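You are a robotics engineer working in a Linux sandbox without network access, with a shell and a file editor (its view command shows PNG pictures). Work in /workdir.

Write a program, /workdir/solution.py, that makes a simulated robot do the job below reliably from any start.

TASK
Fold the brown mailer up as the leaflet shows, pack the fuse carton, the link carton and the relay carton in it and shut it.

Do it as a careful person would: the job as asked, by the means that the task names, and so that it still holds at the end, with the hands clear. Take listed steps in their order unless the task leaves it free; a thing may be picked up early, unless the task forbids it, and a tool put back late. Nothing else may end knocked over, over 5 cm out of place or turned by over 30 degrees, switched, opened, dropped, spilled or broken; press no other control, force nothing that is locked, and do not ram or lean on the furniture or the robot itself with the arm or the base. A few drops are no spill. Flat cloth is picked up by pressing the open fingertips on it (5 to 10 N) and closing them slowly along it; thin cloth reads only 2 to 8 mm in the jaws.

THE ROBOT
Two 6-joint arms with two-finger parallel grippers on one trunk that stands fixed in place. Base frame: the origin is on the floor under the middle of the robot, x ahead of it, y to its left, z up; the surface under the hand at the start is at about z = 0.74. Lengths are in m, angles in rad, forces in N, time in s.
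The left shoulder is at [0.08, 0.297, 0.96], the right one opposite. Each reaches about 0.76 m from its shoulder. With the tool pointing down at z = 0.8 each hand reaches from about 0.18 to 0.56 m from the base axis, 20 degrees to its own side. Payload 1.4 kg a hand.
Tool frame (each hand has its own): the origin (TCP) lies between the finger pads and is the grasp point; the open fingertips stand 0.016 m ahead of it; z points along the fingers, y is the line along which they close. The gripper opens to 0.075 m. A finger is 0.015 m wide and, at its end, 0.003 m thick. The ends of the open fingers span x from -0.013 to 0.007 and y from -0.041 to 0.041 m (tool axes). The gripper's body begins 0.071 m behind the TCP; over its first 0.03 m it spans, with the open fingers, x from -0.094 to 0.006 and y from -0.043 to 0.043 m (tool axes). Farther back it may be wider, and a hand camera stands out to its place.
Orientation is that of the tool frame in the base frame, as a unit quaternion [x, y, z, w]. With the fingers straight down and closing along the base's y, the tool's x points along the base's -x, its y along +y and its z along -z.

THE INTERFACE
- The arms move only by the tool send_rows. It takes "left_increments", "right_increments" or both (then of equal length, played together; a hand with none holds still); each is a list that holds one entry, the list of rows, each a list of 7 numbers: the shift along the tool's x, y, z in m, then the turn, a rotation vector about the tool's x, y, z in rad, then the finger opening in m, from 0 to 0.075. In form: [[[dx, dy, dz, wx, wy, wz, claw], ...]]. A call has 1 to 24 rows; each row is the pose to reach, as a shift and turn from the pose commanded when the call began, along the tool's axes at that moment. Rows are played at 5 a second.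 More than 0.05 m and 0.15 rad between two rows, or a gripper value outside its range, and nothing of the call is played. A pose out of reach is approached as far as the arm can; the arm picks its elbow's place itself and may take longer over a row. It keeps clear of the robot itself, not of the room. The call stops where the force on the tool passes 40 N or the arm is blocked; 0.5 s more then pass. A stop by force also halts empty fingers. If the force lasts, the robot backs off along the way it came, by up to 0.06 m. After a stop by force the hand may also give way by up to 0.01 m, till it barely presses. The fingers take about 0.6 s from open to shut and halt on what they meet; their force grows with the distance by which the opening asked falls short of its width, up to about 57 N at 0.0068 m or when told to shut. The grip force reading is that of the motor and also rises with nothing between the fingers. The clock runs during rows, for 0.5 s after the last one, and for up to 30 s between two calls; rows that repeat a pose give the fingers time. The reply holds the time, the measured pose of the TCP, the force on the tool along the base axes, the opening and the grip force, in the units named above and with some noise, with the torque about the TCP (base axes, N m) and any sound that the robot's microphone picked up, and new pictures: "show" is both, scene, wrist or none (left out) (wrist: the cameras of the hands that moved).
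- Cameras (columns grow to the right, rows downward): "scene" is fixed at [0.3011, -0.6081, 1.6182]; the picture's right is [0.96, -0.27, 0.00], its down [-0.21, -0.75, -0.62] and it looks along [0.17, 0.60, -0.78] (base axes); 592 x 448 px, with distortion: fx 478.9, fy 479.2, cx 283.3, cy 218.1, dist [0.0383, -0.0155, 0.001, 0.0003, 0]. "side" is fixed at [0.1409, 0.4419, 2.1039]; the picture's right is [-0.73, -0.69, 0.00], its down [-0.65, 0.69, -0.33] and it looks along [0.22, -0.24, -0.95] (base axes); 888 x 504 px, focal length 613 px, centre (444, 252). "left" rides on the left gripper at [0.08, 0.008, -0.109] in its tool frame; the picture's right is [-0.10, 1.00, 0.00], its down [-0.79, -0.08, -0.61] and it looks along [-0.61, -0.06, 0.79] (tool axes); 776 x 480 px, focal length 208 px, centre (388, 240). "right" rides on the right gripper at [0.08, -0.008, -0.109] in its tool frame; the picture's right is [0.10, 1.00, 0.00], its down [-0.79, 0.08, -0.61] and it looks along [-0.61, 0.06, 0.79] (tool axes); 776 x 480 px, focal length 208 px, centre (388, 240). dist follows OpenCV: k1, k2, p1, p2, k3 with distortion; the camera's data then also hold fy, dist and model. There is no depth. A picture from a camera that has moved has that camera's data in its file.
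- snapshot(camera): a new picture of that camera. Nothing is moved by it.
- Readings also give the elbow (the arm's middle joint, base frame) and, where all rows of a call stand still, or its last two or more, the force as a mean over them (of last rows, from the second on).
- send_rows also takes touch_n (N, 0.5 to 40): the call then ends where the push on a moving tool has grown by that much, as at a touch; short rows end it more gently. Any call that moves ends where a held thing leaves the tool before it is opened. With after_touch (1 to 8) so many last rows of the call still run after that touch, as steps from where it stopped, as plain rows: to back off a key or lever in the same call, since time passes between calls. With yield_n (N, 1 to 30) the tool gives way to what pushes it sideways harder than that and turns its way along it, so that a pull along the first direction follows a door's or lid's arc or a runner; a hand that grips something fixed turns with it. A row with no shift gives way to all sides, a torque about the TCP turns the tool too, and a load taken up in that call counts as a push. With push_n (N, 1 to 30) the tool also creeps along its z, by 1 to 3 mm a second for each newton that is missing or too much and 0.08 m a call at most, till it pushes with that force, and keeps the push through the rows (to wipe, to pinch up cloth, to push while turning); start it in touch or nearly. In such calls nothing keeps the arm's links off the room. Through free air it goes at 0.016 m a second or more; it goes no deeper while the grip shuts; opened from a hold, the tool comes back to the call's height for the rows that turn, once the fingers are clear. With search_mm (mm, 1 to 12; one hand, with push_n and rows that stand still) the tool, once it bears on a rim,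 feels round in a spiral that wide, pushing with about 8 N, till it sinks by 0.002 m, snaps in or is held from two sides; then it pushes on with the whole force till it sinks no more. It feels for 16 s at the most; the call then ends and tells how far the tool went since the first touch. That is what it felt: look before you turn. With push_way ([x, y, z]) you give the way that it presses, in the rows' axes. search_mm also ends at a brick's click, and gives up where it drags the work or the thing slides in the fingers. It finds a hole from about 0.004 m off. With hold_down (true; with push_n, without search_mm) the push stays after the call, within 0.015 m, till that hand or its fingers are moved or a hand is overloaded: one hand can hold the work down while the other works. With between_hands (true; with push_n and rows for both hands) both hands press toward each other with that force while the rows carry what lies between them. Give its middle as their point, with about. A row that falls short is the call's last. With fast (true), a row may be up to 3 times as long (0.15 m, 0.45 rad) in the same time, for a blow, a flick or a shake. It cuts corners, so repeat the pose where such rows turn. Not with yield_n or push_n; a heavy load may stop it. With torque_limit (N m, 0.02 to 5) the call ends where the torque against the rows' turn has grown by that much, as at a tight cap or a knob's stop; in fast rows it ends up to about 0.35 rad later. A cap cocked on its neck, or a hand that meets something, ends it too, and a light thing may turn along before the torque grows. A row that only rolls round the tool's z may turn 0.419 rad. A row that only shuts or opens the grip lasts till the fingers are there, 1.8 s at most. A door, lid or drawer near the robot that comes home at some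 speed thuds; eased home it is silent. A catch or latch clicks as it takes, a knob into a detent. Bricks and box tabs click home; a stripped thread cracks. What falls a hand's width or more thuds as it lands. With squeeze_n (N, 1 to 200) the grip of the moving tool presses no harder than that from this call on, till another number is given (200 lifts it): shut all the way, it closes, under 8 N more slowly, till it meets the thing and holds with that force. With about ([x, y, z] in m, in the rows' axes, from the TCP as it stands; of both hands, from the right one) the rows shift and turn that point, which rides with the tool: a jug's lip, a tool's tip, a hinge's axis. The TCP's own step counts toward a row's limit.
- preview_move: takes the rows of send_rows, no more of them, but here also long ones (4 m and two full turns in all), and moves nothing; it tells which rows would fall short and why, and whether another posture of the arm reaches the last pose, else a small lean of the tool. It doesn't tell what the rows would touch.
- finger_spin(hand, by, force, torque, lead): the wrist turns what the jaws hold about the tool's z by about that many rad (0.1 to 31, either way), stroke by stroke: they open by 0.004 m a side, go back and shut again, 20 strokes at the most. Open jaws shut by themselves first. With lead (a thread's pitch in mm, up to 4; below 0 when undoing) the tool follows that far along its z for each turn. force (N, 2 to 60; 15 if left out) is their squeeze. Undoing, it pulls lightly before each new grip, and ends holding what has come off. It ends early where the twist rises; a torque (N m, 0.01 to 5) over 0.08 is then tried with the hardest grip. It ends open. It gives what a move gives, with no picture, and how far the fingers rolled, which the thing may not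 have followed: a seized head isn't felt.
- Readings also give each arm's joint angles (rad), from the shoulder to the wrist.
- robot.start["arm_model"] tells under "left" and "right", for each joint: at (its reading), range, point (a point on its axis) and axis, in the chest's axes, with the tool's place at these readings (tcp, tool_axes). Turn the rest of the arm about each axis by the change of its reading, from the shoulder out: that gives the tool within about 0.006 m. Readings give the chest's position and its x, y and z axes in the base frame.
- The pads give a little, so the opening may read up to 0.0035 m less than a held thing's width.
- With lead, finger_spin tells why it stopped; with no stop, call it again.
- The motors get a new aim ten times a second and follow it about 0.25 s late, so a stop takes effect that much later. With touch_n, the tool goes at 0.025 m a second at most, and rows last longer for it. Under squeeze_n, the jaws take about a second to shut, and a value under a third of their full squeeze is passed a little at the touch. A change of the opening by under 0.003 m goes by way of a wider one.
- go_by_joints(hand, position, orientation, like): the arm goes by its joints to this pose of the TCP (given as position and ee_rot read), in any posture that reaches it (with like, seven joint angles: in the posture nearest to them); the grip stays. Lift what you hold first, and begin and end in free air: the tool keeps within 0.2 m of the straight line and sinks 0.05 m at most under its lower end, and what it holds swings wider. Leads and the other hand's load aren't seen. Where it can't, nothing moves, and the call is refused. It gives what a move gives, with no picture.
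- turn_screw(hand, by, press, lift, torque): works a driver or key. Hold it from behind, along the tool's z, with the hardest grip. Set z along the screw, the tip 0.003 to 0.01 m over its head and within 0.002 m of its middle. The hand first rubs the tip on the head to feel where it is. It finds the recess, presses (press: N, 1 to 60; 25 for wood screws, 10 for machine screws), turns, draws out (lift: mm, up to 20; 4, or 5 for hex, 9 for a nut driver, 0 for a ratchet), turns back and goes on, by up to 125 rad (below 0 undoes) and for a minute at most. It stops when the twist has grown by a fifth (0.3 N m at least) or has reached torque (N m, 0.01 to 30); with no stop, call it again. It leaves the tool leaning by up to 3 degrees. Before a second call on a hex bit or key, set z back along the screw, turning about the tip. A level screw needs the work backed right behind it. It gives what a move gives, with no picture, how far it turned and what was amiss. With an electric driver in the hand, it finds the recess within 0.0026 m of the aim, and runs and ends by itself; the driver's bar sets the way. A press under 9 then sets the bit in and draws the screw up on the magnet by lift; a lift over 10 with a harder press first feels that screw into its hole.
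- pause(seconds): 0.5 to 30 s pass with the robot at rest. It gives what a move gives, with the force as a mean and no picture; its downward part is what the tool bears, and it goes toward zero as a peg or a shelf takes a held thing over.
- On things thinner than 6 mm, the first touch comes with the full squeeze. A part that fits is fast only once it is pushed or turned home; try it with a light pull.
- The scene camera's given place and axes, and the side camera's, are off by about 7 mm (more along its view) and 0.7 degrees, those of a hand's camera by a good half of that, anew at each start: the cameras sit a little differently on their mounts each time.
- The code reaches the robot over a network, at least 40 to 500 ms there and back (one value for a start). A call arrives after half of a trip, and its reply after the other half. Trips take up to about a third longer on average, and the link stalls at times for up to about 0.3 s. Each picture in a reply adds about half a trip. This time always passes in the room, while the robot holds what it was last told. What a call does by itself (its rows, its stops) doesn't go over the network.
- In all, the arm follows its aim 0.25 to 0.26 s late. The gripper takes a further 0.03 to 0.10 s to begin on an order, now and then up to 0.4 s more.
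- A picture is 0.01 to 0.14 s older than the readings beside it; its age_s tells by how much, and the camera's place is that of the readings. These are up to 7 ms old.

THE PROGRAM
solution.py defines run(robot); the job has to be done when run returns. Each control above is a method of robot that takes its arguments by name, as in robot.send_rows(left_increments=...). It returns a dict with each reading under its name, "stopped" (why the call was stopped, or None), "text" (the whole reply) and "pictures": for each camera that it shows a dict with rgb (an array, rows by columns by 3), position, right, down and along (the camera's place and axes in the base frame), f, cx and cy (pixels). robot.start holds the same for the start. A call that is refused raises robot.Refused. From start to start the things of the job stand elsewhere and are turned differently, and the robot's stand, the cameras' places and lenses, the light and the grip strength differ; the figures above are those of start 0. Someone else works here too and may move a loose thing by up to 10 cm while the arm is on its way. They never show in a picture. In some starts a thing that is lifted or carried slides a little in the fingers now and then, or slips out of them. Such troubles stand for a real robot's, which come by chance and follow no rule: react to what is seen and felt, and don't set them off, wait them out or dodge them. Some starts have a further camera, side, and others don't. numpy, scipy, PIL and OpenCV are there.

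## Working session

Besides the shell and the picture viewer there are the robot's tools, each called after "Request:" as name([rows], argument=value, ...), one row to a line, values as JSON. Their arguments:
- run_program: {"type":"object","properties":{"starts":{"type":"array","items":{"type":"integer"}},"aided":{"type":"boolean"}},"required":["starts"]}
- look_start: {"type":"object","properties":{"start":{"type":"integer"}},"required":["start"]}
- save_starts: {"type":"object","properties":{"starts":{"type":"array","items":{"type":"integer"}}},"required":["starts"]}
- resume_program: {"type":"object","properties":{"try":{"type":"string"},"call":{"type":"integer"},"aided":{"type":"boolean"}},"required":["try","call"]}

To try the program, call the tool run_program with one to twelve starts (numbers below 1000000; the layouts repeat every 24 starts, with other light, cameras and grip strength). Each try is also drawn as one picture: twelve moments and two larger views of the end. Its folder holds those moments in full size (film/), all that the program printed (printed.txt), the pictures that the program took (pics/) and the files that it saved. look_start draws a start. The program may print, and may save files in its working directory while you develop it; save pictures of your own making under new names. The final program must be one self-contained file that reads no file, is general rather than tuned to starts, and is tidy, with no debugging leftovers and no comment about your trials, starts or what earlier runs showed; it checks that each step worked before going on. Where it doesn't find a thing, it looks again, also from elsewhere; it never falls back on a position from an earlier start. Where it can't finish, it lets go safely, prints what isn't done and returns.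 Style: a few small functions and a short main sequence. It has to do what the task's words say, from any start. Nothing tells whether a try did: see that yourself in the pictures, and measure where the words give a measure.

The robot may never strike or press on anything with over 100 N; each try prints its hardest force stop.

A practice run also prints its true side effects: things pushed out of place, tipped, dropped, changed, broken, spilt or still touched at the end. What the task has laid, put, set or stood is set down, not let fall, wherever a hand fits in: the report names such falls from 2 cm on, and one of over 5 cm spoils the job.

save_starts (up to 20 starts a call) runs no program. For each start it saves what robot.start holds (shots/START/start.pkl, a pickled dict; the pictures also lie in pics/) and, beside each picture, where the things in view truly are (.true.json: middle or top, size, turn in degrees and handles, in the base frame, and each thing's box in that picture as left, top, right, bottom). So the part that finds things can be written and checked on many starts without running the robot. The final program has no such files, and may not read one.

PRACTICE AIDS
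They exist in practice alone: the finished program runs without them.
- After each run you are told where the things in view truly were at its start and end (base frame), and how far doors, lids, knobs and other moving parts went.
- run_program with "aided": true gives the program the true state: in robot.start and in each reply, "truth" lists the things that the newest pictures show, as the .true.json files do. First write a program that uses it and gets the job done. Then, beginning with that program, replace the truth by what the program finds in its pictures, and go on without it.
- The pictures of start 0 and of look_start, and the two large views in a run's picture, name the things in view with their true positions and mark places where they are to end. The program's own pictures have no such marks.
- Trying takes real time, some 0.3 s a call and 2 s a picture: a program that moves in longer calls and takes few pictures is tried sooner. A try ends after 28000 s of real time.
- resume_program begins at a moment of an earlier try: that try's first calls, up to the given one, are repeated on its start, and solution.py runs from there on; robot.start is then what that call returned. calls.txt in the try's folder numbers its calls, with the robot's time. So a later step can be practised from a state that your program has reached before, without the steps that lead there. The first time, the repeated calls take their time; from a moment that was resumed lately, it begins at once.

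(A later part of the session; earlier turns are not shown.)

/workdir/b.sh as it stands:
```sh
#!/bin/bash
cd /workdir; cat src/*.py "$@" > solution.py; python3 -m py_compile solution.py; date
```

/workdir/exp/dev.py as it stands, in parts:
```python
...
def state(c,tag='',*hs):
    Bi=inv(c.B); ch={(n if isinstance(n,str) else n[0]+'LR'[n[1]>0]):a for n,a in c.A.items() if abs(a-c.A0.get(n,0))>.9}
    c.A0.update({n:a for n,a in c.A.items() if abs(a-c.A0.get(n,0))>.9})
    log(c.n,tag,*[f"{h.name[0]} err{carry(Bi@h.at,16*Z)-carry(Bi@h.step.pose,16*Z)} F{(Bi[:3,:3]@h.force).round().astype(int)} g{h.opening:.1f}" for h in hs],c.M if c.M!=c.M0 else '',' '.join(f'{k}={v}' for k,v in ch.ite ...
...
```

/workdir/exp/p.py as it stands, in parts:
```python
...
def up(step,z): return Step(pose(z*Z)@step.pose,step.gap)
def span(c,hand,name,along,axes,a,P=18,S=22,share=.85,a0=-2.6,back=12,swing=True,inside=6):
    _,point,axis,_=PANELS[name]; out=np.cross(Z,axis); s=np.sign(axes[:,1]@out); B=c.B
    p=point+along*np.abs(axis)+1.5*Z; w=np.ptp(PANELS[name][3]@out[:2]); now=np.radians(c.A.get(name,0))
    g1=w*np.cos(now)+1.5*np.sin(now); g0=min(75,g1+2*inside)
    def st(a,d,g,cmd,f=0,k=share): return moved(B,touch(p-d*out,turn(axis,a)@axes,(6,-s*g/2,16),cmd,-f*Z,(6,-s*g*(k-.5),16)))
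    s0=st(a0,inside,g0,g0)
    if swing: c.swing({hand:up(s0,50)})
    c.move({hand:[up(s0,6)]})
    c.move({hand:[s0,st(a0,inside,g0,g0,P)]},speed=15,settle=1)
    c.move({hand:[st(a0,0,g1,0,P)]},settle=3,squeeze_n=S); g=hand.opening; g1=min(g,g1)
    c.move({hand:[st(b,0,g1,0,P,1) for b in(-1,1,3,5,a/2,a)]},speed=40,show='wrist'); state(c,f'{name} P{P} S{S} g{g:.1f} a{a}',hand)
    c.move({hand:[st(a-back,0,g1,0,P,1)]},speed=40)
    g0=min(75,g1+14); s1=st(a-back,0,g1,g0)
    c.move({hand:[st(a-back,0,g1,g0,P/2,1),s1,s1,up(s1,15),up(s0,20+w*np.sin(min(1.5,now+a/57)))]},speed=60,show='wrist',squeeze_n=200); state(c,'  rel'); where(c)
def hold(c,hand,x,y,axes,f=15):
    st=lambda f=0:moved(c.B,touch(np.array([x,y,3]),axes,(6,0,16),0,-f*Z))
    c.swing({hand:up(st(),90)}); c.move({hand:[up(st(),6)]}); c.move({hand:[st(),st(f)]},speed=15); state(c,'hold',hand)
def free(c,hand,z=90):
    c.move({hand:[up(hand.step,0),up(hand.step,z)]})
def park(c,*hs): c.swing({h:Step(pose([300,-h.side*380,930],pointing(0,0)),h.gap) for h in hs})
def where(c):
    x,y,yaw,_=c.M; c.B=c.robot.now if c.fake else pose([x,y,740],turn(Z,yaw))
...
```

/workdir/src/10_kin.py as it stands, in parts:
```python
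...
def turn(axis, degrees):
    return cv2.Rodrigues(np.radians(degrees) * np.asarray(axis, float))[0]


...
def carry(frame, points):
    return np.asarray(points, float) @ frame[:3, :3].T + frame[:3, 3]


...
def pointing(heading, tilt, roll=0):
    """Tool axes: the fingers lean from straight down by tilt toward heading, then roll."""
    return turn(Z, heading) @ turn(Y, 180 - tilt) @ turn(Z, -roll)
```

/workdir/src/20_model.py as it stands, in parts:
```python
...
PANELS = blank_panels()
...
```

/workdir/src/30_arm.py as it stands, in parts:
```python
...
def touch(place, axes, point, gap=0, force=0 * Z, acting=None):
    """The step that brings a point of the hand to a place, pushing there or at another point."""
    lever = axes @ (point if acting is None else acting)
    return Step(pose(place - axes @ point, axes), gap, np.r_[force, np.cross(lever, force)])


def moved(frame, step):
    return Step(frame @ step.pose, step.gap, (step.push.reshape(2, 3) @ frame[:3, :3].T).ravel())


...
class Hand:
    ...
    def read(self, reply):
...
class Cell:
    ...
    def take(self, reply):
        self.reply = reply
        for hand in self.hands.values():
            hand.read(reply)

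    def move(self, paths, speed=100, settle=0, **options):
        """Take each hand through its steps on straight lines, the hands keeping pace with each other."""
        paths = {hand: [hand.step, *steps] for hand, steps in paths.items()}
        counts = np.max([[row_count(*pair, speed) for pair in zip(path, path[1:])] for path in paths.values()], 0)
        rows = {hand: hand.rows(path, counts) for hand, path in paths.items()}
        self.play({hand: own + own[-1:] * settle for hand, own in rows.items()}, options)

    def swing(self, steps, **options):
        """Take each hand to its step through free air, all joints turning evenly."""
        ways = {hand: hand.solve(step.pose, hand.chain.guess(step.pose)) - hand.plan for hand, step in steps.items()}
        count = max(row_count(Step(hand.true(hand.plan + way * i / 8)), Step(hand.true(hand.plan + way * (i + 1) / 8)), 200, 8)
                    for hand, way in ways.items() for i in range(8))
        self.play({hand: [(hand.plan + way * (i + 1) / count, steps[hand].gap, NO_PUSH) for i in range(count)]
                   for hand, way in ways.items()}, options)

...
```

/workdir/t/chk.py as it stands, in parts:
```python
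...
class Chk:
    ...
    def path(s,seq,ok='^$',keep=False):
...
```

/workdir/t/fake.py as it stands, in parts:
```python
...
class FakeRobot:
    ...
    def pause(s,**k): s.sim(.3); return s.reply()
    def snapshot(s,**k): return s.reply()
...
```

Request:
run_program(starts=[23], aided=true)

```text
start 23: the program ran to its end; ended at 20 s after 12 calls; force stops 1, the hardest at 40 N; side effects: mailer right dust is still touched; picture: runs/028_start23/film.png
truly, at the start (base frame, m): brown mailer middle [0.429, 0.007, 0.741], turned -96.0 degrees; fuse carton middle [0.483, 0.275, 0.754], turned -171.0 degrees; brown mailer inside top [0.433, 0.007, 0.743], turned -96.0 degrees; link carton middle [0.554, -0.25, 0.752], turned -48.0 degrees; relay carton middle [0.579, 0.296, 0.755], turned 110.0 degrees; brown mailer right front ear middle [0.328, -0.109, 0.741], turned to -0.0 degrees (shut 90.0, open 0.0); brown mailer right outer wall middle [0.415, -0.127, 0.741], turned to -0.0 degrees (shut 90.0, open 0.0); brown mailer front wall middle [0.339, 0.016, 0.741], turned to 0.0 degrees (shut 90.0, open 0.0); brown mailer right wall top middle [0.412, -0.162, 0.741], turned to 0.0 degrees (shut 90.0, open 0.0); brown mailer right inner wall middle [0.408, -0.196, 0.741], turned to 0.0 degrees (shut 90.0, open 0.0); brown mailer right back ear middle [0.505, -0.127, 0.741], turned to 0.0 degrees (shut 90.0, open 0.0); brown mailer back wall middle [0.519, -0.002, 0.741], turned to -0.0 degrees (shut 90.0, open 0.0); brown mailer left front ear middle [0.353, 0.142, 0.741], turned to -0.0 degrees (shut 90.0, open 0.0); brown mailer left outer wall middle [0.442, 0.141, 0.741], turned to -0.0 degrees (shut 90.0, open 0.0); brown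 mailer right lid wing middle [0.597, -0.126, 0.741], turned to 0.0 degrees (shut 90.0, open 0.0); brown mailer left wall top middle [0.446, 0.176, 0.741], turned to 0.0 degrees (shut 90.0, open 0.0)
truly, at the end (base frame, m): brown mailer middle [0.429, 0.012, 0.742], turned -92.0 degrees; fuse carton middle [0.483, 0.275, 0.754], turned -171.0 degrees; brown mailer inside top [0.433, 0.012, 0.743], turned -92.0 degrees; link carton middle [0.554, -0.25, 0.752], turned -48.0 degrees; relay carton middle [0.579, 0.296, 0.755], turned 110.0 degrees; brown mailer right lid wing middle [0.604, -0.111, 0.741], turned to -0.0 degrees (shut 90.0, open 0.0); brown mailer right back ear middle [0.512, -0.118, 0.742], turned to 0.2 degrees (shut 90.0, open 0.0); brown mailer lid middle [0.608, 0.004, 0.741], turned to 0.0 degrees (shut 90.0, open 0.0); brown mailer tuck flap middle [0.693, 0.001, 0.742], turned to 0.3 degrees (shut 90.0, open 0.0); brown mailer back wall middle [0.519, 0.008, 0.742], turned to -0.0 degrees (shut 90.0, open 0.0); brown mailer right outer wall middle [0.423, -0.123, 0.742], turned to 0.1 degrees (shut 90.0, open 0.0); brown mailer right wall top middle [0.422, -0.158, 0.742], turned to -0.0 degrees (shut 90.0, open 0.0); brown mailer right inner wall middle [0.42, -0.192, 0.742], turned to -0.0 degrees (shut 90.0, open 0.0); brown mailer left lid wing middle [0.613, 0.12, 0.742], turned to 0.1 degrees (shut 90.0, open 0.0); brown mailer left back ear middle [0.523, 0.134, 0.742], turned to 0.0 degrees (shut 90.0, open 0.0); brown mailer right front ear middle [0.334, -0.111, 0.742], turned to 0.0 degrees (shut 90.0, open 0.0)
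truly, parts that move: brown mailer right front ear turns from 90 (shut) to 0 (open) degrees: -0 at the start, -0 to -0 on the way, 0 at the end; brown mailer right outer wall turns from 90 (shut) to 0 (open) degrees: -0 at the start, -0 to 0.1 on the way, 0.1 at the end; brown mailer front wall turns from 90 (shut) to 0 (open) degrees: 0 at the start, 0 to 0 on the way, 0 at the end; brown mailer right wall top turns from 90 (shut) to 0 (open) degrees: 0 at the start, 0 to 0 on the way, -0 at the end; brown mailer right inner wall turns from 90 (shut) to 0 (open) degrees: 0 at the start, 0 to 0 on the way, -0 at the end; brown mailer right back ear turns from 90 (shut) to 0 (open) degrees: 0 at the start, 0 to 0.2 on the way, 0.2 at the end; brown mailer back wall turns from 90 (shut) to 0 (open) degrees: -0 at the start, -0.1 to -0 on the way, -0 at the end; brown mailer left front ear turns from 90 (shut) to 0 (open) degrees: -0 at the start, -0 to -0 on the way, -0 at the end
```

```bash
cd /workdir && cat $(ls -d runs/* | tail -1)/log.txt
```

```text
6 ('wing', 1) P8 S22 g42.2 a11 r err[ 1.1 -0.5 -4.7] F[-3  6  3] g0.0 (429, 8, -95.0, 0) 
8   rel (428, 12, -93.0, 0) 
  # 12 {'stopped in row 3 (right hand)': 'the force on the tool passed its limit at 40 N (the readings are from after the stop); the commanded pose is now the measured one'}
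TROUBLE a move was stopped: stopped in row 3 (right hand): the force on the tool passed its limit at 40 N (the readings are from after the stop); the commanded pose is now the measured one
```

```bash
cd /workdir && cat > exp/e.py <<'E'
def go(c,L,R):
    park(c,L)
    for i,(P,S) in enumerate(((10,22),(13,22),(13,35),(18,35))):
        span(c,R,'front',45,pointing(180,28),11,P,S,swing=not i,back=6)
    for i in range(3):
        span(c,R,'front',45,pointing(180,28),42,swing=False)
    free(c,R,60)
    for i in range(3): span(c,R,('inner',1),0,pointing(90,20),35,P=16,swing=not i)
    free(c,R,60)
E
./b.sh exp/dev.py exp/p.py exp/e.py && python3 t/fake.py 23 && tail -1 /tmp/fake/log.txt
```

```text
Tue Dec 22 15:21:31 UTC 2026
dry run ok
64   rel (434, 7, -97, 0) rimR=-0.1 innerR=60.2
```

Request:
run_program(starts=[23], aided=true)

```text
start 23: the program ran to its end; ended at 53 s after 29 calls; force stops 0; side effects: mailer front is still touched; picture: runs/029_start23/film.png
truly, at the start (base frame, m): brown mailer middle [0.429, 0.007, 0.741], turned -96.0 degrees; fuse carton middle [0.483, 0.275, 0.754], turned -171.0 degrees; brown mailer inside top [0.433, 0.007, 0.743], turned -96.0 degrees; link carton middle [0.554, -0.25, 0.752], turned -48.0 degrees; relay carton middle [0.579, 0.296, 0.755], turned 110.0 degrees; brown mailer right front ear middle [0.328, -0.109, 0.741], turned to -0.0 degrees (shut 90.0, open 0.0); brown mailer right outer wall middle [0.415, -0.127, 0.741], turned to -0.0 degrees (shut 90.0, open 0.0); brown mailer front wall middle [0.339, 0.016, 0.741], turned to 0.0 degrees (shut 90.0, open 0.0); brown mailer right wall top middle [0.412, -0.162, 0.741], turned to 0.0 degrees (shut 90.0, open 0.0);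 brown mailer right inner wall middle [0.408, -0.196, 0.741], turned to 0.0 degrees (shut 90.0, open 0.0); brown mailer right back ear middle [0.505, -0.127, 0.741], turned to 0.0 degrees (shut 90.0, open 0.0); brown mailer back wall middle [0.519, -0.002, 0.741], turned to -0.0 degrees (shut 90.0, open 0.0); brown mailer left front ear middle [0.353, 0.142, 0.741], turned to -0.0 degrees (shut 90.0, open 0.0); brown mailer left outer wall middle [0.442, 0.141, 0.741], turned to -0.0 degrees (shut 90.0, open 0.0); brown mailer right lid wing middle [0.597, -0.126, 0.741], turned to 0.0 degrees (shut 90.0, open 0.0); brown mailer left wall top middle [0.446, 0.176, 0.741], turned to 0.0 degrees (shut 90.0, open 0.0)
truly, at the end (base frame, m): brown mailer middle [0.466, 0.01, 0.742], turned -94.0 degrees; fuse carton middle [0.483, 0.275, 0.754], turned -171.0 degrees; brown mailer inside top [0.47, 0.01, 0.743], turned -94.0 degrees; link carton middle [0.554, -0.25, 0.752], turned -48.0 degrees; relay carton middle [0.579, 0.296, 0.755], turned 110.0 degrees; brown mailer front wall middle [0.376, 0.017, 0.742], turned to 0.4 degrees (shut 90.0, open 0.0); brown mailer right front ear middle [0.368, -0.109, 0.742], turned to 0.9 degrees (shut 90.0, open 0.0); brown mailer right outer wall middle [0.456, -0.124, 0.742], turned to 0.1 degrees (shut 90.0, open 0.0); brown mailer right wall top middle [0.454, -0.159, 0.742], turned to -0.0 degrees (shut 90.0, open 0.0); brown mailer left front ear middle [0.387, 0.143, 0.742], turned to 0.4 degrees (shut 90.0, open 0.0); brown mailer right inner wall middle [0.451, -0.193, 0.742], turned to -0.0 degrees (shut 90.0, open 0.0); brown mailer back wall middle [0.557, 0.004, 0.742], turned to -0.1 degrees (shut 90.0, open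 0.0); brown mailer right back ear middle [0.546, -0.122, 0.742], turned to 0.2 degrees (shut 90.0, open 0.0); brown mailer left outer wall middle [0.476, 0.145, 0.742], turned to 0.1 degrees (shut 90.0, open 0.0); brown mailer left wall top middle [0.479, 0.18, 0.742], turned to -0.0 degrees (shut 90.0, open 0.0); brown mailer left back ear middle [0.565, 0.129, 0.742], turned to 0.2 degrees (shut 90.0, open 0.0)
truly, parts that move: brown mailer right front ear turns from 90 (shut) to 0 (open) degrees: -0 at the start, -0 to 0.9 on the way, 0.9 at the end; brown mailer right outer wall turns from 90 (shut) to 0 (open) degrees: -0 at the start, -0 to 0.3 on the way, 0.1 at the end; brown mailer front wall turns from 90 (shut) to 0 (open) degrees: 0 at the start, 0 to 1.4 on the way, 0.4 at the end; brown mailer right wall top turns from 90 (shut) to 0 (open) degrees: 0 at the start, -0.1 to 0 on the way, -0 at the end; brown mailer right inner wall turns from 90 (shut) to 0 (open) degrees: 0 at the start, -0.1 to 0 on the way, -0 at the end; brown mailer right back ear turns from 90 (shut) to 0 (open) degrees: 0 at the start, 0 to 0.2 on the way, 0.2 at the end; brown mailer back wall turns from 90 (shut) to 0 (open) degrees: -0 at the start, -0.1 to -0 on the way, -0.1 at the end; brown mailer left front ear turns from 90 (shut) to 0 (open) degrees: -0 at the start, -0 to 0.4 on the way, 0.4 at the end
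```

```bash
cd /workdir && cat $(ls -d runs/* | tail -1)/log.txt
```

```text
6 front P10 S22 g30.2 a11 r err[  3.4 -10.3  -3.9] F[ 0 -5  4] g0.0 (434, 6, -95.0, 0) 
8   rel (442, 7, -95.0, 0) 
12 front P13 S22 g54.3 a11 r err[ 3.4 -3.1 -3.7] F[ 1 -3  8] g29.8 (440, 7, -95.0, 0) 
14   rel (443, 8, -95.0, 0) 
18 front P13 S35 g37.6 a11 r err[ 2.3 -9.2 -4.8] F[-1 -5  5] g0.0 (450, 8, -95.0, 0) 
20   rel (461, 9, -94.0, 0) 
24 front P18 S35 g44.0 a11 r err[ 3.6 -0.4 -6.5] F[ 1 -1 10] g0.0  
26   rel (467, 10, -94.0, 0) 
TROUBLE the right hand cannot reach [395. -32. 775.] [-0.6  0.5 -0.7]
```

```bash
cd /workdir
python3 - <<'E'
s=open('exp/p.py').read()
i=s.index('def span'); j=s.index('def hold')
s=s[:i]+'''def span(c,hand,name,along,axes,a,P=18,S=14,back=12,swing=True,inside=7,shove=3):
    _,point,axis,_=PANELS[name]; out=np.cross(Z,axis); s=np.sign(axes[:,1]@out); B=c.B
    p=point+along*np.abs(axis)+1.5*Z; w=np.ptp(PANELS[name][3]@out[:2]); now=np.radians(c.A.get(name,0))
    w1=w*np.cos(now)+1.5*np.sin(now); g=w1+inside
    rear=lambda d,f=0*Z:moved(B,touch(p+(w1+d)*out-3*Z,turn(axis,-6)@axes,(6,s*g/2,16),g,f))
    def st(a,d,g,cmd,f=0,k=1): return moved(B,touch(p-d*out,turn(axis,a)@axes,(6,-s*g/2,16),cmd,-f*Z,(6,-s*g*(k-.5),16)))
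    if swing: c.swing({hand:up(rear(5),50+w*np.sin(now))})
    c.move({hand:[up(rear(5),6)]})
    c.move({hand:[rear(5,-2*Z),rear(-2,-2*Z-shove*out)]},speed=20,settle=1)
    d=(p-carry(inv(B)@hand.at,(6,-s*g/2,16)))@out
    c.move({hand:[st(-2.6,d,g,g,4,.5),st(-2.6,d,g,g,P,.85),st(-2.6,d,g,g,P,.85)]})
    c.move({hand:[st(-2.6,d,g-2,0,P,.85)]},settle=1,squeeze_n=S); g1=hand.opening
    c.move({hand:[st(b,d,g-2,0,P) for b in(-1,1,3,5)]+[st(b,d-inside/2,w1,0,P) for b in(a/2+3,a)]},speed=40,show='wrist'); state(c,f'{name} P{P} S{S} d{d:.0f} g{g1-w1:.1f} a{a} g{hand.opening-w1:.1f}')
    ok=hand.opening>w1-7; g0=min(75,w1+12)
    if ok:
        s1=st(a-back,d-inside/2,w1,g0); c.move({hand:[st(a-back,d-inside/2,w1,0,P),st(a-back,d-inside/2,w1,g0,P/2),s1,s1,up(s1,15)]},speed=40)
    else: c.move({hand:[up(hand.step,15)]})
    c.move({hand:[up(rear(5),25+w*np.sin(min(1.5,now+a/57)))]},show='wrist',squeeze_n=200); state(c,'  rel'); where(c); return ok
'''+s[j:]
open('exp/p.py','w').write(s)
E
cat > exp/e.py <<'E'
def go(c,L,R):
    park(c,L); sw=True
    for t in(10,28):
        for P,S in((14,10),(14,14),(18,10),(18,14),(18,18),(22,18)):
            span(c,R,'front',45,pointing(180,t),10,P,S,swing=sw,back=6); sw=False
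    for i in range(3):
        span(c,R,'front',45,pointing(180,28),38,20,16,swing=False)
    free(c,R,60)
    for i in range(3): span(c,R,('inner',1),0,pointing(90,20),35,16,12,swing=not i)
    free(c,R,60)
E
./b.sh exp/dev.py exp/p.py exp/e.py && python3 t/fake.py 18 && tail -3 /tmp/fake/log.txt
```

```text
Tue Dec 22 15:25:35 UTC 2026
dry run ok
128 ('inner', 1) P16 S12 d4 g1.6 a35 g-4.4 (402, -41, -92, 0) rimR=7.0 innerR=58.0
  # 129 Rf+1/innerR:15 Rp-1/innerR:17 Rf+1/rimR:18
130   rel  rimR=-0.1 innerR=38.9
```

Request:
run_program(starts=[18], aided=true)

```text
start 18: the program ran to its end; ended at 155 s after 90 calls; force stops 0; side effects: mailer is still touched; mailer front is still touched; picture: runs/030_start18/film.png
truly, at the start (base frame, m): brown mailer middle [0.409, -0.043, 0.741], turned -93.0 degrees; fuse carton middle [0.433, 0.261, 0.754], turned -68.0 degrees; brown mailer inside top [0.413, -0.043, 0.743], turned -93.0 degrees; link carton middle [0.328, -0.363, 0.752], turned -79.0 degrees; relay carton middle [0.325, 0.262, 0.755], turned -172.0 degrees; brown mailer right front ear middle [0.313, -0.165, 0.741], turned to -0.0 degrees (shut 90.0, open 0.0); brown mailer front wall middle [0.319, -0.038, 0.741], turned to 0.0 degrees (shut 90.0, open 0.0); brown mailer right outer wall middle [0.402, -0.178, 0.741], turned to -0.0 degrees (shut 90.0, open 0.0); brown mailer right wall top middle [0.4, -0.213, 0.741], turned to 0.0 degrees (shut 90.0, open 0.0); brown mailer right inner wall middle [0.398, -0.247, 0.741], turned to 0.0 degrees (shut 90.0, open 0.0); brown mailer right back ear middle [0.491, -0.174, 0.741], turned to 0.0 degrees (shut 90.0, open 0.0); brown mailer back wall middle [0.499, -0.048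, 0.741], turned to -0.0 degrees (shut 90.0, open 0.0); brown mailer left front ear middle [0.326, 0.087, 0.741], turned to -0.0 degrees (shut 90.0, open 0.0); brown mailer left outer wall middle [0.416, 0.092, 0.741], turned to -0.0 degrees (shut 90.0, open 0.0); brown mailer left wall top middle [0.418, 0.126, 0.741], turned to 0.0 degrees (shut 90.0, open 0.0); brown mailer left back ear middle [0.504, 0.078, 0.741], turned to 0.0 degrees (shut 90.0, open 0.0)
truly, at the end (base frame, m): brown mailer middle [0.464, -0.043, 0.741], turned -90.0 degrees; fuse carton middle [0.433, 0.261, 0.754], turned -68.0 degrees; brown mailer inside top [0.468, -0.043, 0.743], turned -90.0 degrees; link carton middle [0.328, -0.363, 0.752], turned -79.0 degrees; relay carton middle [0.325, 0.262, 0.755], turned -172.0 degrees; brown mailer front wall middle [0.373, -0.043, 0.742], turned to 0.1 degrees (shut 90.0, open 0.0); brown mailer right front ear middle [0.374, -0.169, 0.742], turned to 0.0 degrees (shut 90.0, open 0.0); brown mailer right outer wall middle [0.464, -0.178, 0.742], turned to 0.3 degrees (shut 90.0, open 0.0); brown mailer right wall top middle [0.464, -0.213, 0.742], turned to -0.1 degrees (shut 90.0, open 0.0); brown mailer left front ear middle [0.375, 0.083, 0.742], turned to 0.0 degrees (shut 90.0, open 0.0); brown mailer right inner wall middle [0.463, -0.247, 0.742], turned to -0.0 degrees (shut 90.0, open 0.0); brown mailer back wall middle [0.554, -0.043, 0.742], turned to -0.0 degrees (shut 90.0, open 0.0); brown mailer right back ear middle [0.553, -0.17, 0.742], turned to 0.0 degrees (shut 90.0, open 0.0); brown mailer left outer wall middle [0.464, 0.092, 0.742], turned to 0.0 degrees (shut 90.0, open 0.0); brown mailer left wall top middle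 [0.464, 0.127, 0.742], turned to -0.0 degrees (shut 90.0, open 0.0); brown mailer left back ear middle [0.553, 0.083, 0.742], turned to 0.0 degrees (shut 90.0, open 0.0)
truly, parts that move: brown mailer right front ear turns from 90 (shut) to 0 (open) degrees: -0 at the start, -0 to -0 on the way, 0 at the end; brown mailer front wall turns from 90 (shut) to 0 (open) degrees: 0 at the start, 0 to 13.6 on the way, 0.1 at the end; brown mailer right outer wall turns from 90 (shut) to 0 (open) degrees: -0 at the start, -0 to 0.4 on the way, 0.3 at the end; brown mailer right wall top turns from 90 (shut) to 0 (open) degrees: 0 at the start, -0.1 to 0 on the way, -0.1 at the end; brown mailer right inner wall turns from 90 (shut) to 0 (open) degrees: 0 at the start, 0 to 0 on the way, -0 at the end; brown mailer right back ear turns from 90 (shut) to 0 (open) degrees: 0 at the start, 0 to 0 on the way, 0 at the end; brown mailer back wall turns from 90 (shut) to 0 (open) degrees: -0 at the start, -0.1 to 0.1 on the way, -0 at the end; brown mailer left front ear turns from 90 (shut) to 0 (open) degrees: -0 at the start, -0 to -0 on the way, 0 at the end
```

```bash
cd /workdir && cat $(ls -d runs/* | tail -1)/log.txt
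```

```text
7 front P14 S10 d5 g0.8 a10 g0.2 (408, -43, -93.0, 0) front=12.4
9   rel  front=0.1
14 front P14 S14 d16 g3.9 a10 g2.0 (416, -43, -92.0, 0) front=12.6
16   rel  front=0.0
21 front P18 S10 d13 g5.1 a10 g-26.4 (420, -42, -92.0, 0) 
23   rel (417, -42, -93.0, 0) 
28 front P18 S14 d15 g2.2 a10 g1.6 (424, -43, -92.0, 0) front=12.6
30   rel  front=0.1
35 front P18 S18 d14 g1.7 a10 g-0.1 (430, -42, -92.0, 0) front=12.7
37   rel (431, -42, -91.0, 0) front=0.0
42 front P22 S18 d16 g4.8 a10 g4.1 (438, -42, -91.0, 0) front=12.5
44   rel (439, -42, -91.0, 0) front=0.0
49 front P14 S10 d12 g5.9 a10 g5.5 (442, -42, -91.0, 0) front=13.5
51   rel  front=0.0
56 front P14 S14 d13 g3.9 a10 g3.3 (447, -42, -91.0, 0) front=13.1
58   rel  front=0.0
63 front P18 S10 d12 g5.4 a10 g5.2 (450, -42, -90.0, 0) front=13.1
65   rel  front=0.0
70 front P18 S14 d12 g4.9 a10 g4.3 (454, -42, -90.0, 0) front=13.4
72   rel  front=0.1
77 front P18 S18 d11 g5.8 a10 g5.0 (456, -42, -90.0, 0) front=13.4
79   rel  front=0.1
84 front P22 S18 d12 g5.8 a10 g4.8 (460, -42, -90.0, 0) front=13.6
86   rel  front=0.0
TROUBLE the right hand cannot reach [395. -89. 776.] [-0.5  0.5 -0.7]
```

```bash
cd /workdir
cat > exp/e.py <<'E'
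def go(c,L,R):
    park(c,L)
    for i in range(3):
        span(c,R,'front',45,pointing(180,28),40,18,14,swing=not i,shove=2)
    free(c,R,60)
    for i in range(3): span(c,R,('inner',1),0,pointing(90,20),35,16,12,swing=not i,shove=2)
    free(c,R,60)
E
./b.sh exp/dev.py exp/p.py exp/e.py && python3 t/fake.py 18 && tail -1 /tmp/fake/log.txt
```

```text
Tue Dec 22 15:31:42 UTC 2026
dry run ok
46   rel  rimR=-0.1 innerR=41.1
```

Request:
run_program(starts=[18], aided=true)

```text
start 18: the program ran to its end; ended at 95 s after 47 calls; force stops 0; side effects: none; picture: runs/031_start18/film.png
truly, at the start (base frame, m): brown mailer middle [0.409, -0.043, 0.741], turned -93.0 degrees; fuse carton middle [0.433, 0.261, 0.754], turned -68.0 degrees; brown mailer inside top [0.413, -0.043, 0.743], turned -93.0 degrees; link carton middle [0.328, -0.363, 0.752], turned -79.0 degrees; relay carton middle [0.325, 0.262, 0.755], turned -172.0 degrees; brown mailer right front ear middle [0.313, -0.165, 0.741], turned to -0.0 degrees (shut 90.0, open 0.0); brown mailer front wall middle [0.319, -0.038, 0.741], turned to 0.0 degrees (shut 90.0, open 0.0); brown mailer right outer wall middle [0.402, -0.178, 0.741], turned to -0.0 degrees (shut 90.0, open 0.0); brown mailer right wall top middle [0.4, -0.213, 0.741], turned to 0.0 degrees (shut 90.0, open 0.0); brown mailer right inner wall middle [0.398, -0.247, 0.741], turned to 0.0 degrees (shut 90.0, open 0.0); brown mailer right back ear middle [0.491, -0.174, 0.741], turned to 0.0 degrees (shut 90.0, open 0.0); brown mailer back wall middle [0.499, -0.048, 0.741], turned to -0.0 degrees (shut 90.0, open 0.0); brown mailer left front ear middle [0.326, 0.087, 0.741], turned to -0.0 degrees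 (shut 90.0, open 0.0); brown mailer left outer wall middle [0.416, 0.092, 0.741], turned to -0.0 degrees (shut 90.0, open 0.0); brown mailer left wall top middle [0.418, 0.126, 0.741], turned to 0.0 degrees (shut 90.0, open 0.0); brown mailer left back ear middle [0.504, 0.078, 0.741], turned to 0.0 degrees (shut 90.0, open 0.0)
truly, at the end (base frame, m): brown mailer middle [0.407, -0.035, 0.742], turned -94.0 degrees; fuse carton middle [0.433, 0.261, 0.754], turned -68.0 degrees; brown mailer inside top [0.411, -0.036, 0.743], turned -94.0 degrees; link carton middle [0.328, -0.363, 0.752], turned -79.0 degrees; relay carton middle [0.325, 0.262, 0.755], turned -172.0 degrees; brown mailer right inner wall middle [0.394, -0.236, 0.755], turned to 25.9 degrees (shut 90.0, open 0.0); brown mailer right wall top middle [0.396, -0.205, 0.742], turned to -0.4 degrees (shut 90.0, open 0.0); brown mailer right outer wall middle [0.398, -0.17, 0.742], turned to 0.0 degrees (shut 90.0, open 0.0); brown mailer right front ear middle [0.313, -0.155, 0.756], turned to 0.0 degrees (shut 90.0, open 0.0); brown mailer right back ear middle [0.488, -0.167, 0.742], turned to 0.1 degrees (shut 90.0, open 0.0); brown mailer right lid wing middle [0.579, -0.162, 0.742], turned to 0.0 degrees (shut 90.0, open 0.0); brown mailer front wall middle [0.321, -0.029, 0.757], turned to 28.8 degrees (shut 90.0, open 0.0); brown mailer back wall middle [0.498, -0.041, 0.742], turned to 0.0 degrees (shut 90.0, open 0.0); brown mailer left inner wall middle [0.421, 0.168, 0.742], turned to -0.0 degrees (shut 90.0, open 0.0); brown mailer lid middle [0.586, -0.047, 0.742], turned to -0.0 degrees (shut 90.0, open 0.0); brown mailer left wall top middle [0.418, 0.134, 0.742], turned to -0.0 degrees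 (shut 90.0, open 0.0)
truly, parts that move: brown mailer right front ear turns from 90 (shut) to 0 (open) degrees: -0 at the start, -0 to -0 on the way, 0 at the end; brown mailer front wall turns from 90 (shut) to 0 (open) degrees: 0 at the start, 0 to 61.9 on the way, 28.8 at the end; brown mailer right outer wall turns from 90 (shut) to 0 (open) degrees: -0 at the start, -0.2 to 0.2 on the way, 0 at the end; brown mailer right wall top turns from 90 (shut) to 0 (open) degrees: 0 at the start, -1.1 to 6.7 on the way, -0.4 at the end; brown mailer right inner wall turns from 90 (shut) to 0 (open) degrees: 0 at the start, -0.1 to 57 on the way, 25.9 at the end; brown mailer right back ear turns from 90 (shut) to 0 (open) degrees: 0 at the start, 0 to 0.1 on the way, 0.1 at the end; brown mailer back wall turns from 90 (shut) to 0 (open) degrees: -0 at the start, -0.1 to -0 on the way, 0 at the end; brown mailer left front ear turns from 90 (shut) to 0 (open) degrees: -0 at the start, -0 to -0 on the way, -0 at the end
```

```bash
cd /workdir && cat $(ls -d runs/* | tail -1)/log.txt
```

```text
7 front P18 S14 d4 g1.2 a40 g-15.7 (407, -44, -93.0, 0) front=8.0
9   rel (406, -44, -93.0, 0) 
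14 front P18 S14 d3 g-0.7 a40 g-4.7 (405, -44, -93.0, 0) front=50.5
16   rel  front=18.3
21 front P18 S14 d6 g3.5 a40 g-4.5  front=61.9
23   rel  front=28.9
30 ('inner', 1) P16 S12 d10 g6.0 a35 g-3.7 (406, -40, -93.0, 0) rimR=2.9 innerR=35.6
32   rel (406, -39, -94.0, 0) rimR=-1.1 innerR=10.3
37 ('inner', 1) P16 S12 d10 g6.0 a35 g1.4 (407, -38, -94.0, 0) rimR=6.7 innerR=44.3
39   rel (407, -37, -94.0, 0) rimR=0.8 innerR=18.8
44 ('inner', 1) P16 S12 d8 g3.9 a35 g-4.0 (407, -35, -94.0, 0) innerR=57.0
46   rel  rimR=-0.4 innerR=25.9
```

```bash
cd /workdir && python3 - <<'E'
s=open('exp/p.py').read()
s=s.replace("inside=7,shove=3):","inside=7,shove=2,wait=0):").replace("    ok=hand.opening>w1-7;","    if wait: c.take(c.robot.pause(seconds=wait)); c.take(c.robot.snapshot(camera=hand.name)); state(c,f'  wait {wait} g{hand.opening-w1:.1f}')\n    ok=hand.opening>w1-9;")
open('exp/p.py','w').write(s)
E
cat > exp/e.py <<'E'
def go(c,L,R):
    park(c,L)
    for i,w in enumerate((10,3,25)): span(c,R,('inner',1),0,pointing(90,20),35,16,10,swing=not i,wait=w)
    free(c,R,60)
    for i,w in enumerate((5,10,10)):
        span(c,R,'front',45,pointing(180,28),30,18,13,swing=not i,wait=w)
    free(c,R,60)
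E
./b.sh exp/dev.py exp/p.py exp/e.py && python3 t/fake.py 18 && tail -1 /tmp/fake/log.txt
```

```text
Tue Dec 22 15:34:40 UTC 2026
dry run ok
58   rel  front=41.6
```

Request:
run_program(starts=[18], aided=true)

```text
start 18: the program crashed; ended at 24 s after 9 calls; force stops 0; side effects: mailer right inner is still touched; picture: runs/032_start18/film.png
truly, at the start (base frame, m): brown mailer middle [0.409, -0.043, 0.741], turned -93.0 degrees; fuse carton middle [0.433, 0.261, 0.754], turned -68.0 degrees; brown mailer inside top [0.413, -0.043, 0.743], turned -93.0 degrees; link carton middle [0.328, -0.363, 0.752], turned -79.0 degrees; relay carton middle [0.325, 0.262, 0.755], turned -172.0 degrees; brown mailer right front ear middle [0.313, -0.165, 0.741], turned to -0.0 degrees (shut 90.0, open 0.0); brown mailer front wall middle [0.319, -0.038, 0.741], turned to 0.0 degrees (shut 90.0, open 0.0); brown mailer right outer wall middle [0.402, -0.178, 0.741], turned to -0.0 degrees (shut 90.0, open 0.0); brown mailer right wall top middle [0.4, -0.213, 0.741], turned to 0.0 degrees (shut 90.0, open 0.0); brown mailer right inner wall middle [0.398, -0.247, 0.741], turned to 0.0 degrees (shut 90.0, open 0.0); brown mailer right back ear middle [0.491, -0.174, 0.741], turned to 0.0 degrees (shut 90.0, open 0.0); brown mailer back wall middle [0.499, -0.048, 0.741], turned to -0.0 degrees (shut 90.0, open 0.0); brown mailer left front ear middle [0.326, 0.087, 0.741], turned to -0.0 degrees (shut 90.0, open 0.0); brown mailer left outer wall middle [0.416, 0.092, 0.741], turned to -0.0 degrees (shut 90.0, open 0.0); brown mailer left wall top middle [0.418, 0.126, 0.741], turned to 0.0 degrees (shut 90.0, open 0.0); brown mailer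 left back ear middle [0.504, 0.078, 0.741], turned to 0.0 degrees (shut 90.0, open 0.0)
truly, at the end (base frame, m): brown mailer middle [0.409, -0.044, 0.742], turned -93.0 degrees; fuse carton middle [0.433, 0.261, 0.754], turned -68.0 degrees; brown mailer inside top [0.413, -0.044, 0.743], turned -93.0 degrees; link carton middle [0.328, -0.363, 0.752], turned -79.0 degrees; relay carton middle [0.325, 0.262, 0.755], turned -172.0 degrees; brown mailer right inner wall middle [0.398, -0.241, 0.761], turned to 36.9 degrees (shut 90.0, open 0.0); brown mailer right wall top middle [0.4, -0.214, 0.741], turned to 1.5 degrees (shut 90.0, open 0.0); brown mailer right outer wall middle [0.402, -0.179, 0.741], turned to -0.1 degrees (shut 90.0, open 0.0); brown mailer right front ear middle [0.313, -0.166, 0.742], turned to -0.0 degrees (shut 90.0, open 0.0); brown mailer right back ear middle [0.491, -0.175, 0.742], turned to -0.0 degrees (shut 90.0, open 0.0); brown mailer right lid wing middle [0.583, -0.169, 0.742], turned to -0.0 degrees (shut 90.0, open 0.0); brown mailer front wall middle [0.319, -0.039, 0.742], turned to -0.0 degrees (shut 90.0, open 0.0); brown mailer back wall middle [0.499, -0.049, 0.742], turned to -0.0 degrees (shut 90.0, open 0.0); brown mailer lid middle [0.588, -0.053, 0.742], turned to 0.0 degrees (shut 90.0, open 0.0); brown mailer left inner wall middle [0.419, 0.16, 0.741], turned to 0.0 degrees (shut 90.0, open 0.0); brown mailer left outer wall middle [0.416, 0.091, 0.741], turned to 0.0 degrees (shut 90.0, open 0.0)
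truly, parts that move: brown mailer right front ear turns from 90 (shut) to 0 (open) degrees: -0 at the start, -0 to -0 on the way, -0 at the end; brown mailer front wall turns from 90 (shut) to 0 (open) degrees: 0 at the start, 0 to 0 on the way, -0 at the end; brown mailer right outer wall turns from 90 (shut) to 0 (open) degrees: -0 at the start, -0.1 to -0 on the way, -0.1 at the end; brown mailer right wall top turns from 90 (shut) to 0 (open) degrees: 0 at the start, 0 to 2.9 on the way, 1.5 at the end; brown mailer right inner wall turns from 90 (shut) to 0 (open) degrees: 0 at the start, 0 to 36.9 on the way, 36.9 at the end; brown mailer right back ear turns from 90 (shut) to 0 (open) degrees: 0 at the start, 0 to 0 on the way, -0 at the end; brown mailer back wall turns from 90 (shut) to 0 (open) degrees: -0 at the start, -0 to -0 on the way, -0 at the end; brown mailer left front ear turns from 90 (shut) to 0 (open) degrees: -0 at the start, -0 to -0 on the way, -0 at the end
Traceback (most recent call last):
  File "solution.py", line 333, in run
    try: go(c,c.left,c.right)
         ~~^^^^^^^^^^^^^^^^^^
  File "solution.py", line 338, in go
    for i,w in enumerate((10,3,25)): span(c,R,('inner',1),0,pointing(90,20),35,16,10,swing=not i,wait=w)
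                                     ~~~~^^^^^^^^^^^^^^^^^^^^^^^^^^^^^^^^^^^^^^^^^^^^^^^^^^^^^^^^^^^^^^^
  File "solution.py", line 317, in span
    if wait: c.take(c.robot.pause(seconds=wait)); c.take(c.robot.snapshot(camera=hand.name)); state(c,f'  wait {wait} g{hand.opening-w1:.1f}')
                                                  ~~~~~~^^^^^^^^^^^^^^^^^^^^^^^^^^^^^^^^^^^^
  File "solution.py", line 283, in t
    take(r); c.n+=1
    ~~~~^^^
  File "solution.py", line 239, in take
    hand.read(reply)
    ~~~~~~~~~^^^^^^^
  File "solution.py", line 174, in read
    joints = np.array(reply[self.name + "_joint angles"])[self.chain.used]
                      ~~~~~^^^^^^^^^^^^^^^^^^^^^^^^^^^^^
KeyError: 'left_joint angles'
```

```bash
cd /workdir && cat $(ls -d runs/* | tail -1)/log.txt
```

```text
7 ('inner', 1) P16 S10 d5 g2.8 a35 g-4.0 (409, -44, -93.0, 0) rimR=2.9 innerR=35.5
```

```bash
cd /workdir && sed -i "s/        take(r); c.n+=1/        c.n+=1\n        if 'left_joint angles' in r: take(r)/" exp/dev.py && ./b.sh exp/dev.py exp/p.py exp/e.py && python3 t/fake.py 18 && tail -1 /tmp/fake/log.txt
```

```text
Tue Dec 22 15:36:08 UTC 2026
dry run ok
58   rel  front=41.6
```

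Request:
run_program(starts=[18], aided=true)

```text
start 18: the program ran to its end; ended at 161 s after 59 calls; force stops 0; side effects: none; picture: runs/033_start18/film.png
truly, at the start (base frame, m): brown mailer middle [0.409, -0.043, 0.741], turned -93.0 degrees; fuse carton middle [0.433, 0.261, 0.754], turned -68.0 degrees; brown mailer inside top [0.413, -0.043, 0.743], turned -93.0 degrees; link carton middle [0.328, -0.363, 0.752], turned -79.0 degrees; relay carton middle [0.325, 0.262, 0.755], turned -172.0 degrees; brown mailer right front ear middle [0.313, -0.165, 0.741], turned to -0.0 degrees (shut 90.0, open 0.0); brown mailer front wall middle [0.319, -0.038, 0.741], turned to 0.0 degrees (shut 90.0, open 0.0); brown mailer right outer wall middle [0.402, -0.178, 0.741], turned to -0.0 degrees (shut 90.0, open 0.0); brown mailer right wall top middle [0.4, -0.213, 0.741], turned to 0.0 degrees (shut 90.0, open 0.0); brown mailer right inner wall middle [0.398, -0.247, 0.741], turned to 0.0 degrees (shut 90.0, open 0.0); brown mailer right back ear middle [0.491, -0.174, 0.741], turned to 0.0 degrees (shut 90.0, open 0.0); brown mailer back wall middle [0.499, -0.048, 0.741], turned to -0.0 degrees (shut 90.0, open 0.0); brown mailer left front ear middle [0.326, 0.087, 0.741], turned to -0.0 degrees (shut 90.0, open 0.0); brown mailer left outer wall middle [0.416, 0.092, 0.741], turned to -0.0 degrees (shut 90.0, open 0.0); brown mailer left wall top middle [0.418, 0.126, 0.741], turned to 0.0 degrees (shut 90.0, open 0.0); brown mailer left back ear middle [0.504, 0.078, 0.741], turned to 0.0 degrees (shut 90.0, open 0.0)
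truly, at the end (base frame, m): brown mailer middle [0.408, -0.045, 0.742], turned -93.0 degrees; fuse carton middle [0.433, 0.261, 0.754], turned -68.0 degrees; brown mailer inside top [0.412, -0.045, 0.743], turned -93.0 degrees; link carton middle [0.328, -0.363, 0.752], turned -79.0 degrees; relay carton middle [0.325, 0.262, 0.755], turned -172.0 degrees; brown mailer front wall middle [0.32, -0.04, 0.753], turned to 21.6 degrees (shut 90.0, open 0.0); brown mailer right front ear middle [0.315, -0.166, 0.753], turned to 0.0 degrees (shut 90.0, open 0.0); brown mailer right outer wall middle [0.401, -0.18, 0.742], turned to 0.5 degrees (shut 90.0, open 0.0); brown mailer right wall top middle [0.4, -0.214, 0.742], turned to -0.2 degrees (shut 90.0, open 0.0); brown mailer left front ear middle [0.327, 0.086, 0.753], turned to 0.0 degrees (shut 90.0, open 0.0); brown mailer right inner wall middle [0.398, -0.243, 0.76], turned to 35.6 degrees (shut 90.0, open 0.0); brown mailer back wall middle [0.499, -0.049, 0.742], turned to -0.1 degrees (shut 90.0, open 0.0); brown mailer right back ear middle [0.491, -0.175, 0.742], turned to 0.2 degrees (shut 90.0, open 0.0); brown mailer left outer wall middle [0.415, 0.09, 0.742], turned to 0.0 degrees (shut 90.0, open 0.0); brown mailer left wall top middle [0.416, 0.125, 0.742], turned to -0.0 degrees (shut 90.0, open 0.0); brown mailer left back ear middle [0.503, 0.077, 0.742], turned to 0.1 degrees (shut 90.0, open 0.0)
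truly, parts that move: brown mailer right front ear turns from 90 (shut) to 0 (open) degrees: -0 at the start, -0 to -0 on the way, 0 at the end; brown mailer front wall turns from 90 (shut) to 0 (open) degrees: 0 at the start, 0 to 48.2 on the way, 21.6 at the end; brown mailer right outer wall turns from 90 (shut) to 0 (open) degrees: -0 at the start, -0.1 to 0.6 on the way, 0.5 at the end; brown mailer right wall top turns from 90 (shut) to 0 (open) degrees: 0 at the start, -1.5 to 2.8 on the way, -0.2 at the end; brown mailer right inner wall turns from 90 (shut) to 0 (open) degrees: 0 at the start, 0 to 64.8 on the way, 35.6 at the end; brown mailer right back ear turns from 90 (shut) to 0 (open) degrees: 0 at the start, 0 to 0.2 on the way, 0.2 at the end; brown mailer back wall turns from 90 (shut) to 0 (open) degrees: -0 at the start, -0.1 to -0 on the way, -0.1 at the end; brown mailer left front ear turns from 90 (shut) to 0 (open) degrees: -0 at the start, -0 to -0 on the way, 0 at the end
```

```bash
cd /workdir && cat $(ls -d runs/* | tail -1)/log.txt
```

```text
7 ('inner', 1) P16 S10 d4 g1.0 a35 g-5.4 (409, -43, -93.0, 0) innerR=37.2
  # 9 {'taken': ''}
9   wait 10 g-5.1  
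11   rel  rimR=-1.5 innerR=14.2
16 ('inner', 1) P16 S10 d8 g5.5 a35 g0.1  rimR=2.7 innerR=52.2
  # 18 {'taken': ''}
18   wait 3 g0.1  
20   rel (409, -41, -93.0, 0) rimR=-0.5 innerR=25.1
25 ('inner', 1) P16 S10 d5 g1.5 a35 g-4.2 (409, -43, -93.0, 0) rimR=0.8 innerR=64.4
  # 27 {'taken': ''}
27   wait 25 g-4.3  
29   rel (409, -42, -93.0, 0) rimR=-0.2 innerR=36.0
36 front P18 S13 d10 g5.2 a30 g-2.2 (410, -42, -93.0, 0) front=33.6
  # 38 {'taken': ''}
38   wait 5 g-62.7 (401, -44, -93.0, 0) front=10.5
40   rel  
45 front P18 S13 d10 g6.0 a30 g-3.3 (406, -44, -93.0, 0) front=41.3
  # 47 {'taken': ''}
47   wait 10 g-3.5  
49   rel  front=15.5
54 front P18 S13 d9 g6.7 a30 g-2.5 (408, -45, -93.0, 0) front=48.2
  # 56 {'taken': ''}
56   wait 10 g-3.1  
58   rel  front=21.6
```

```bash
cd /workdir
cat > t/s2.py <<'E'
exec(open('/workdir/t/chk.py').read())
def pinch(name,along,axes,a,r=20,g=3):
    _,point,axis,_=PANELS[name]; out=np.cross(Z,axis)
    return touch(point+along*np.abs(axis)+r*turn(axis,a)@out,turn(axis,a-90)@axes,(0,0,16),g)
for y in(-43,0,60):
  C=Chk(408,y)
  for along in(45,90,125):
    for t in(20,30,40,50):
        for r in(15,35):
            ok=[a for a in range(30,170,5) if C.path([({1:pinch('front',along,pointing(180,t),a,r)},{'front':a})],ok='R[fp].1/|RF.1/front')[0]>3]
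            print(f'y{y} X{along} t{t} r{r}:',(min(ok),max(ok)) if ok else None,end='  ')
    print()
E
python3 t/s2.py
```

```text
y-43 X45 t20 r15: (45, 130)  y-43 X45 t20 r35: (50, 125)  y-43 X45 t30 r15: (50, 135)  y-43 X45 t30 r35: (45, 130)  y-43 X45 t40 r15: (50, 140)  y-43 X45 t40 r35: (50, 135)  y-43 X45 t50 r15: (55, 105)  y-43 X45 t50 r35: (55, 135)  
y-43 X90 t20 r15: (45, 130)  y-43 X90 t20 r35: (50, 125)  y-43 X90 t30 r15: (50, 135)  y-43 X90 t30 r35: (45, 130)  y-43 X90 t40 r15: (50, 135)  y-43 X90 t40 r35: (50, 135)  y-43 X90 t50 r15: (55, 110)  y-43 X90 t50 r35: (50, 135)  
y-43 X125 t20 r15: (45, 130)  y-43 X125 t20 r35: (50, 125)  y-43 X125 t30 r15: (50, 130)  y-43 X125 t30 r35: (55, 130)  y-43 X125 t40 r15: (50, 135)  y-43 X125 t40 r35: (55, 130)  y-43 X125 t50 r15: (50, 110)  y-43 X125 t50 r35: (50, 135)  
y0 X45 t20 r15: (45, 130)  y0 X45 t20 r35: (50, 125)  y0 X45 t30 r15: (50, 135)  y0 X45 t30 r35: (45, 130)  y0 X45 t40 r15: (50, 140)  y0 X45 t40 r35: (50, 135)  y0 X45 t50 r15: (55, 105)  y0 X45 t50 r35: (55, 135)  
y0 X90 t20 r15: (45, 130)  y0 X90 t20 r35: (50, 125)  y0 X90 t30 r15: (50, 135)  y0 X90 t30 r35: (45, 130)  y0 X90 t40 r15: (50, 140)  y0 X90 t40 r35: (50, 135)  y0 X90 t50 r15: (55, 110)  y0 X90 t50 r35: (55, 135)  
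y0 X125 t20 r15: (45, 130)  y0 X125 t20 r35: (50, 125)  y0 X125 t30 r15: (50, 135)  y0 X125 t30 r35: (45, 130)  y0 X125 t40 r15: (50, 135)  y0 X125 t40 r35: (50, 135)  y0 X125 t50 r15: (55, 110)  y0 X125 t50 r35: (50, 135)  
y60 X45 t20 r15: (45, 125)  y60 X45 t20 r35: (50, 120)  y60 X45 t30 r15: (50, 130)  y60 X45 t30 r35: (45, 130)  y60 X45 t40 r15: (50, 140)  y60 X45 t40 r35: (50, 135)  y60 X45 t50 r15: (50, 105)  y60 X45 t50 r35: (55, 135)  
y60 X90 t20 r15: (45, 125)  y60 X90 t20 r35: (50, 125)  y60 X90 t30 r15: (50, 135)  y60 X90 t30 r35: (45, 130)  y60 X90 t40 r15: (50, 140)  y60 X90 t40 r35: (50, 135)  y60 X90 t50 r15: (55, 110)  y60 X90 t50 r35: (55, 135)  
y60 X125 t20 r15: (45, 130)  y60 X125 t20 r35: (50, 125)  y60 X125 t30 r15: (50, 135)  y60 X125 t30 r35: (45, 130)  y60 X125 t40 r15: (50, 140)  y60 X125 t40 r35: (50, 135)  y60 X125 t50 r15: (55, 110)  y60 X125 t50 r35: (55, 135)  
```

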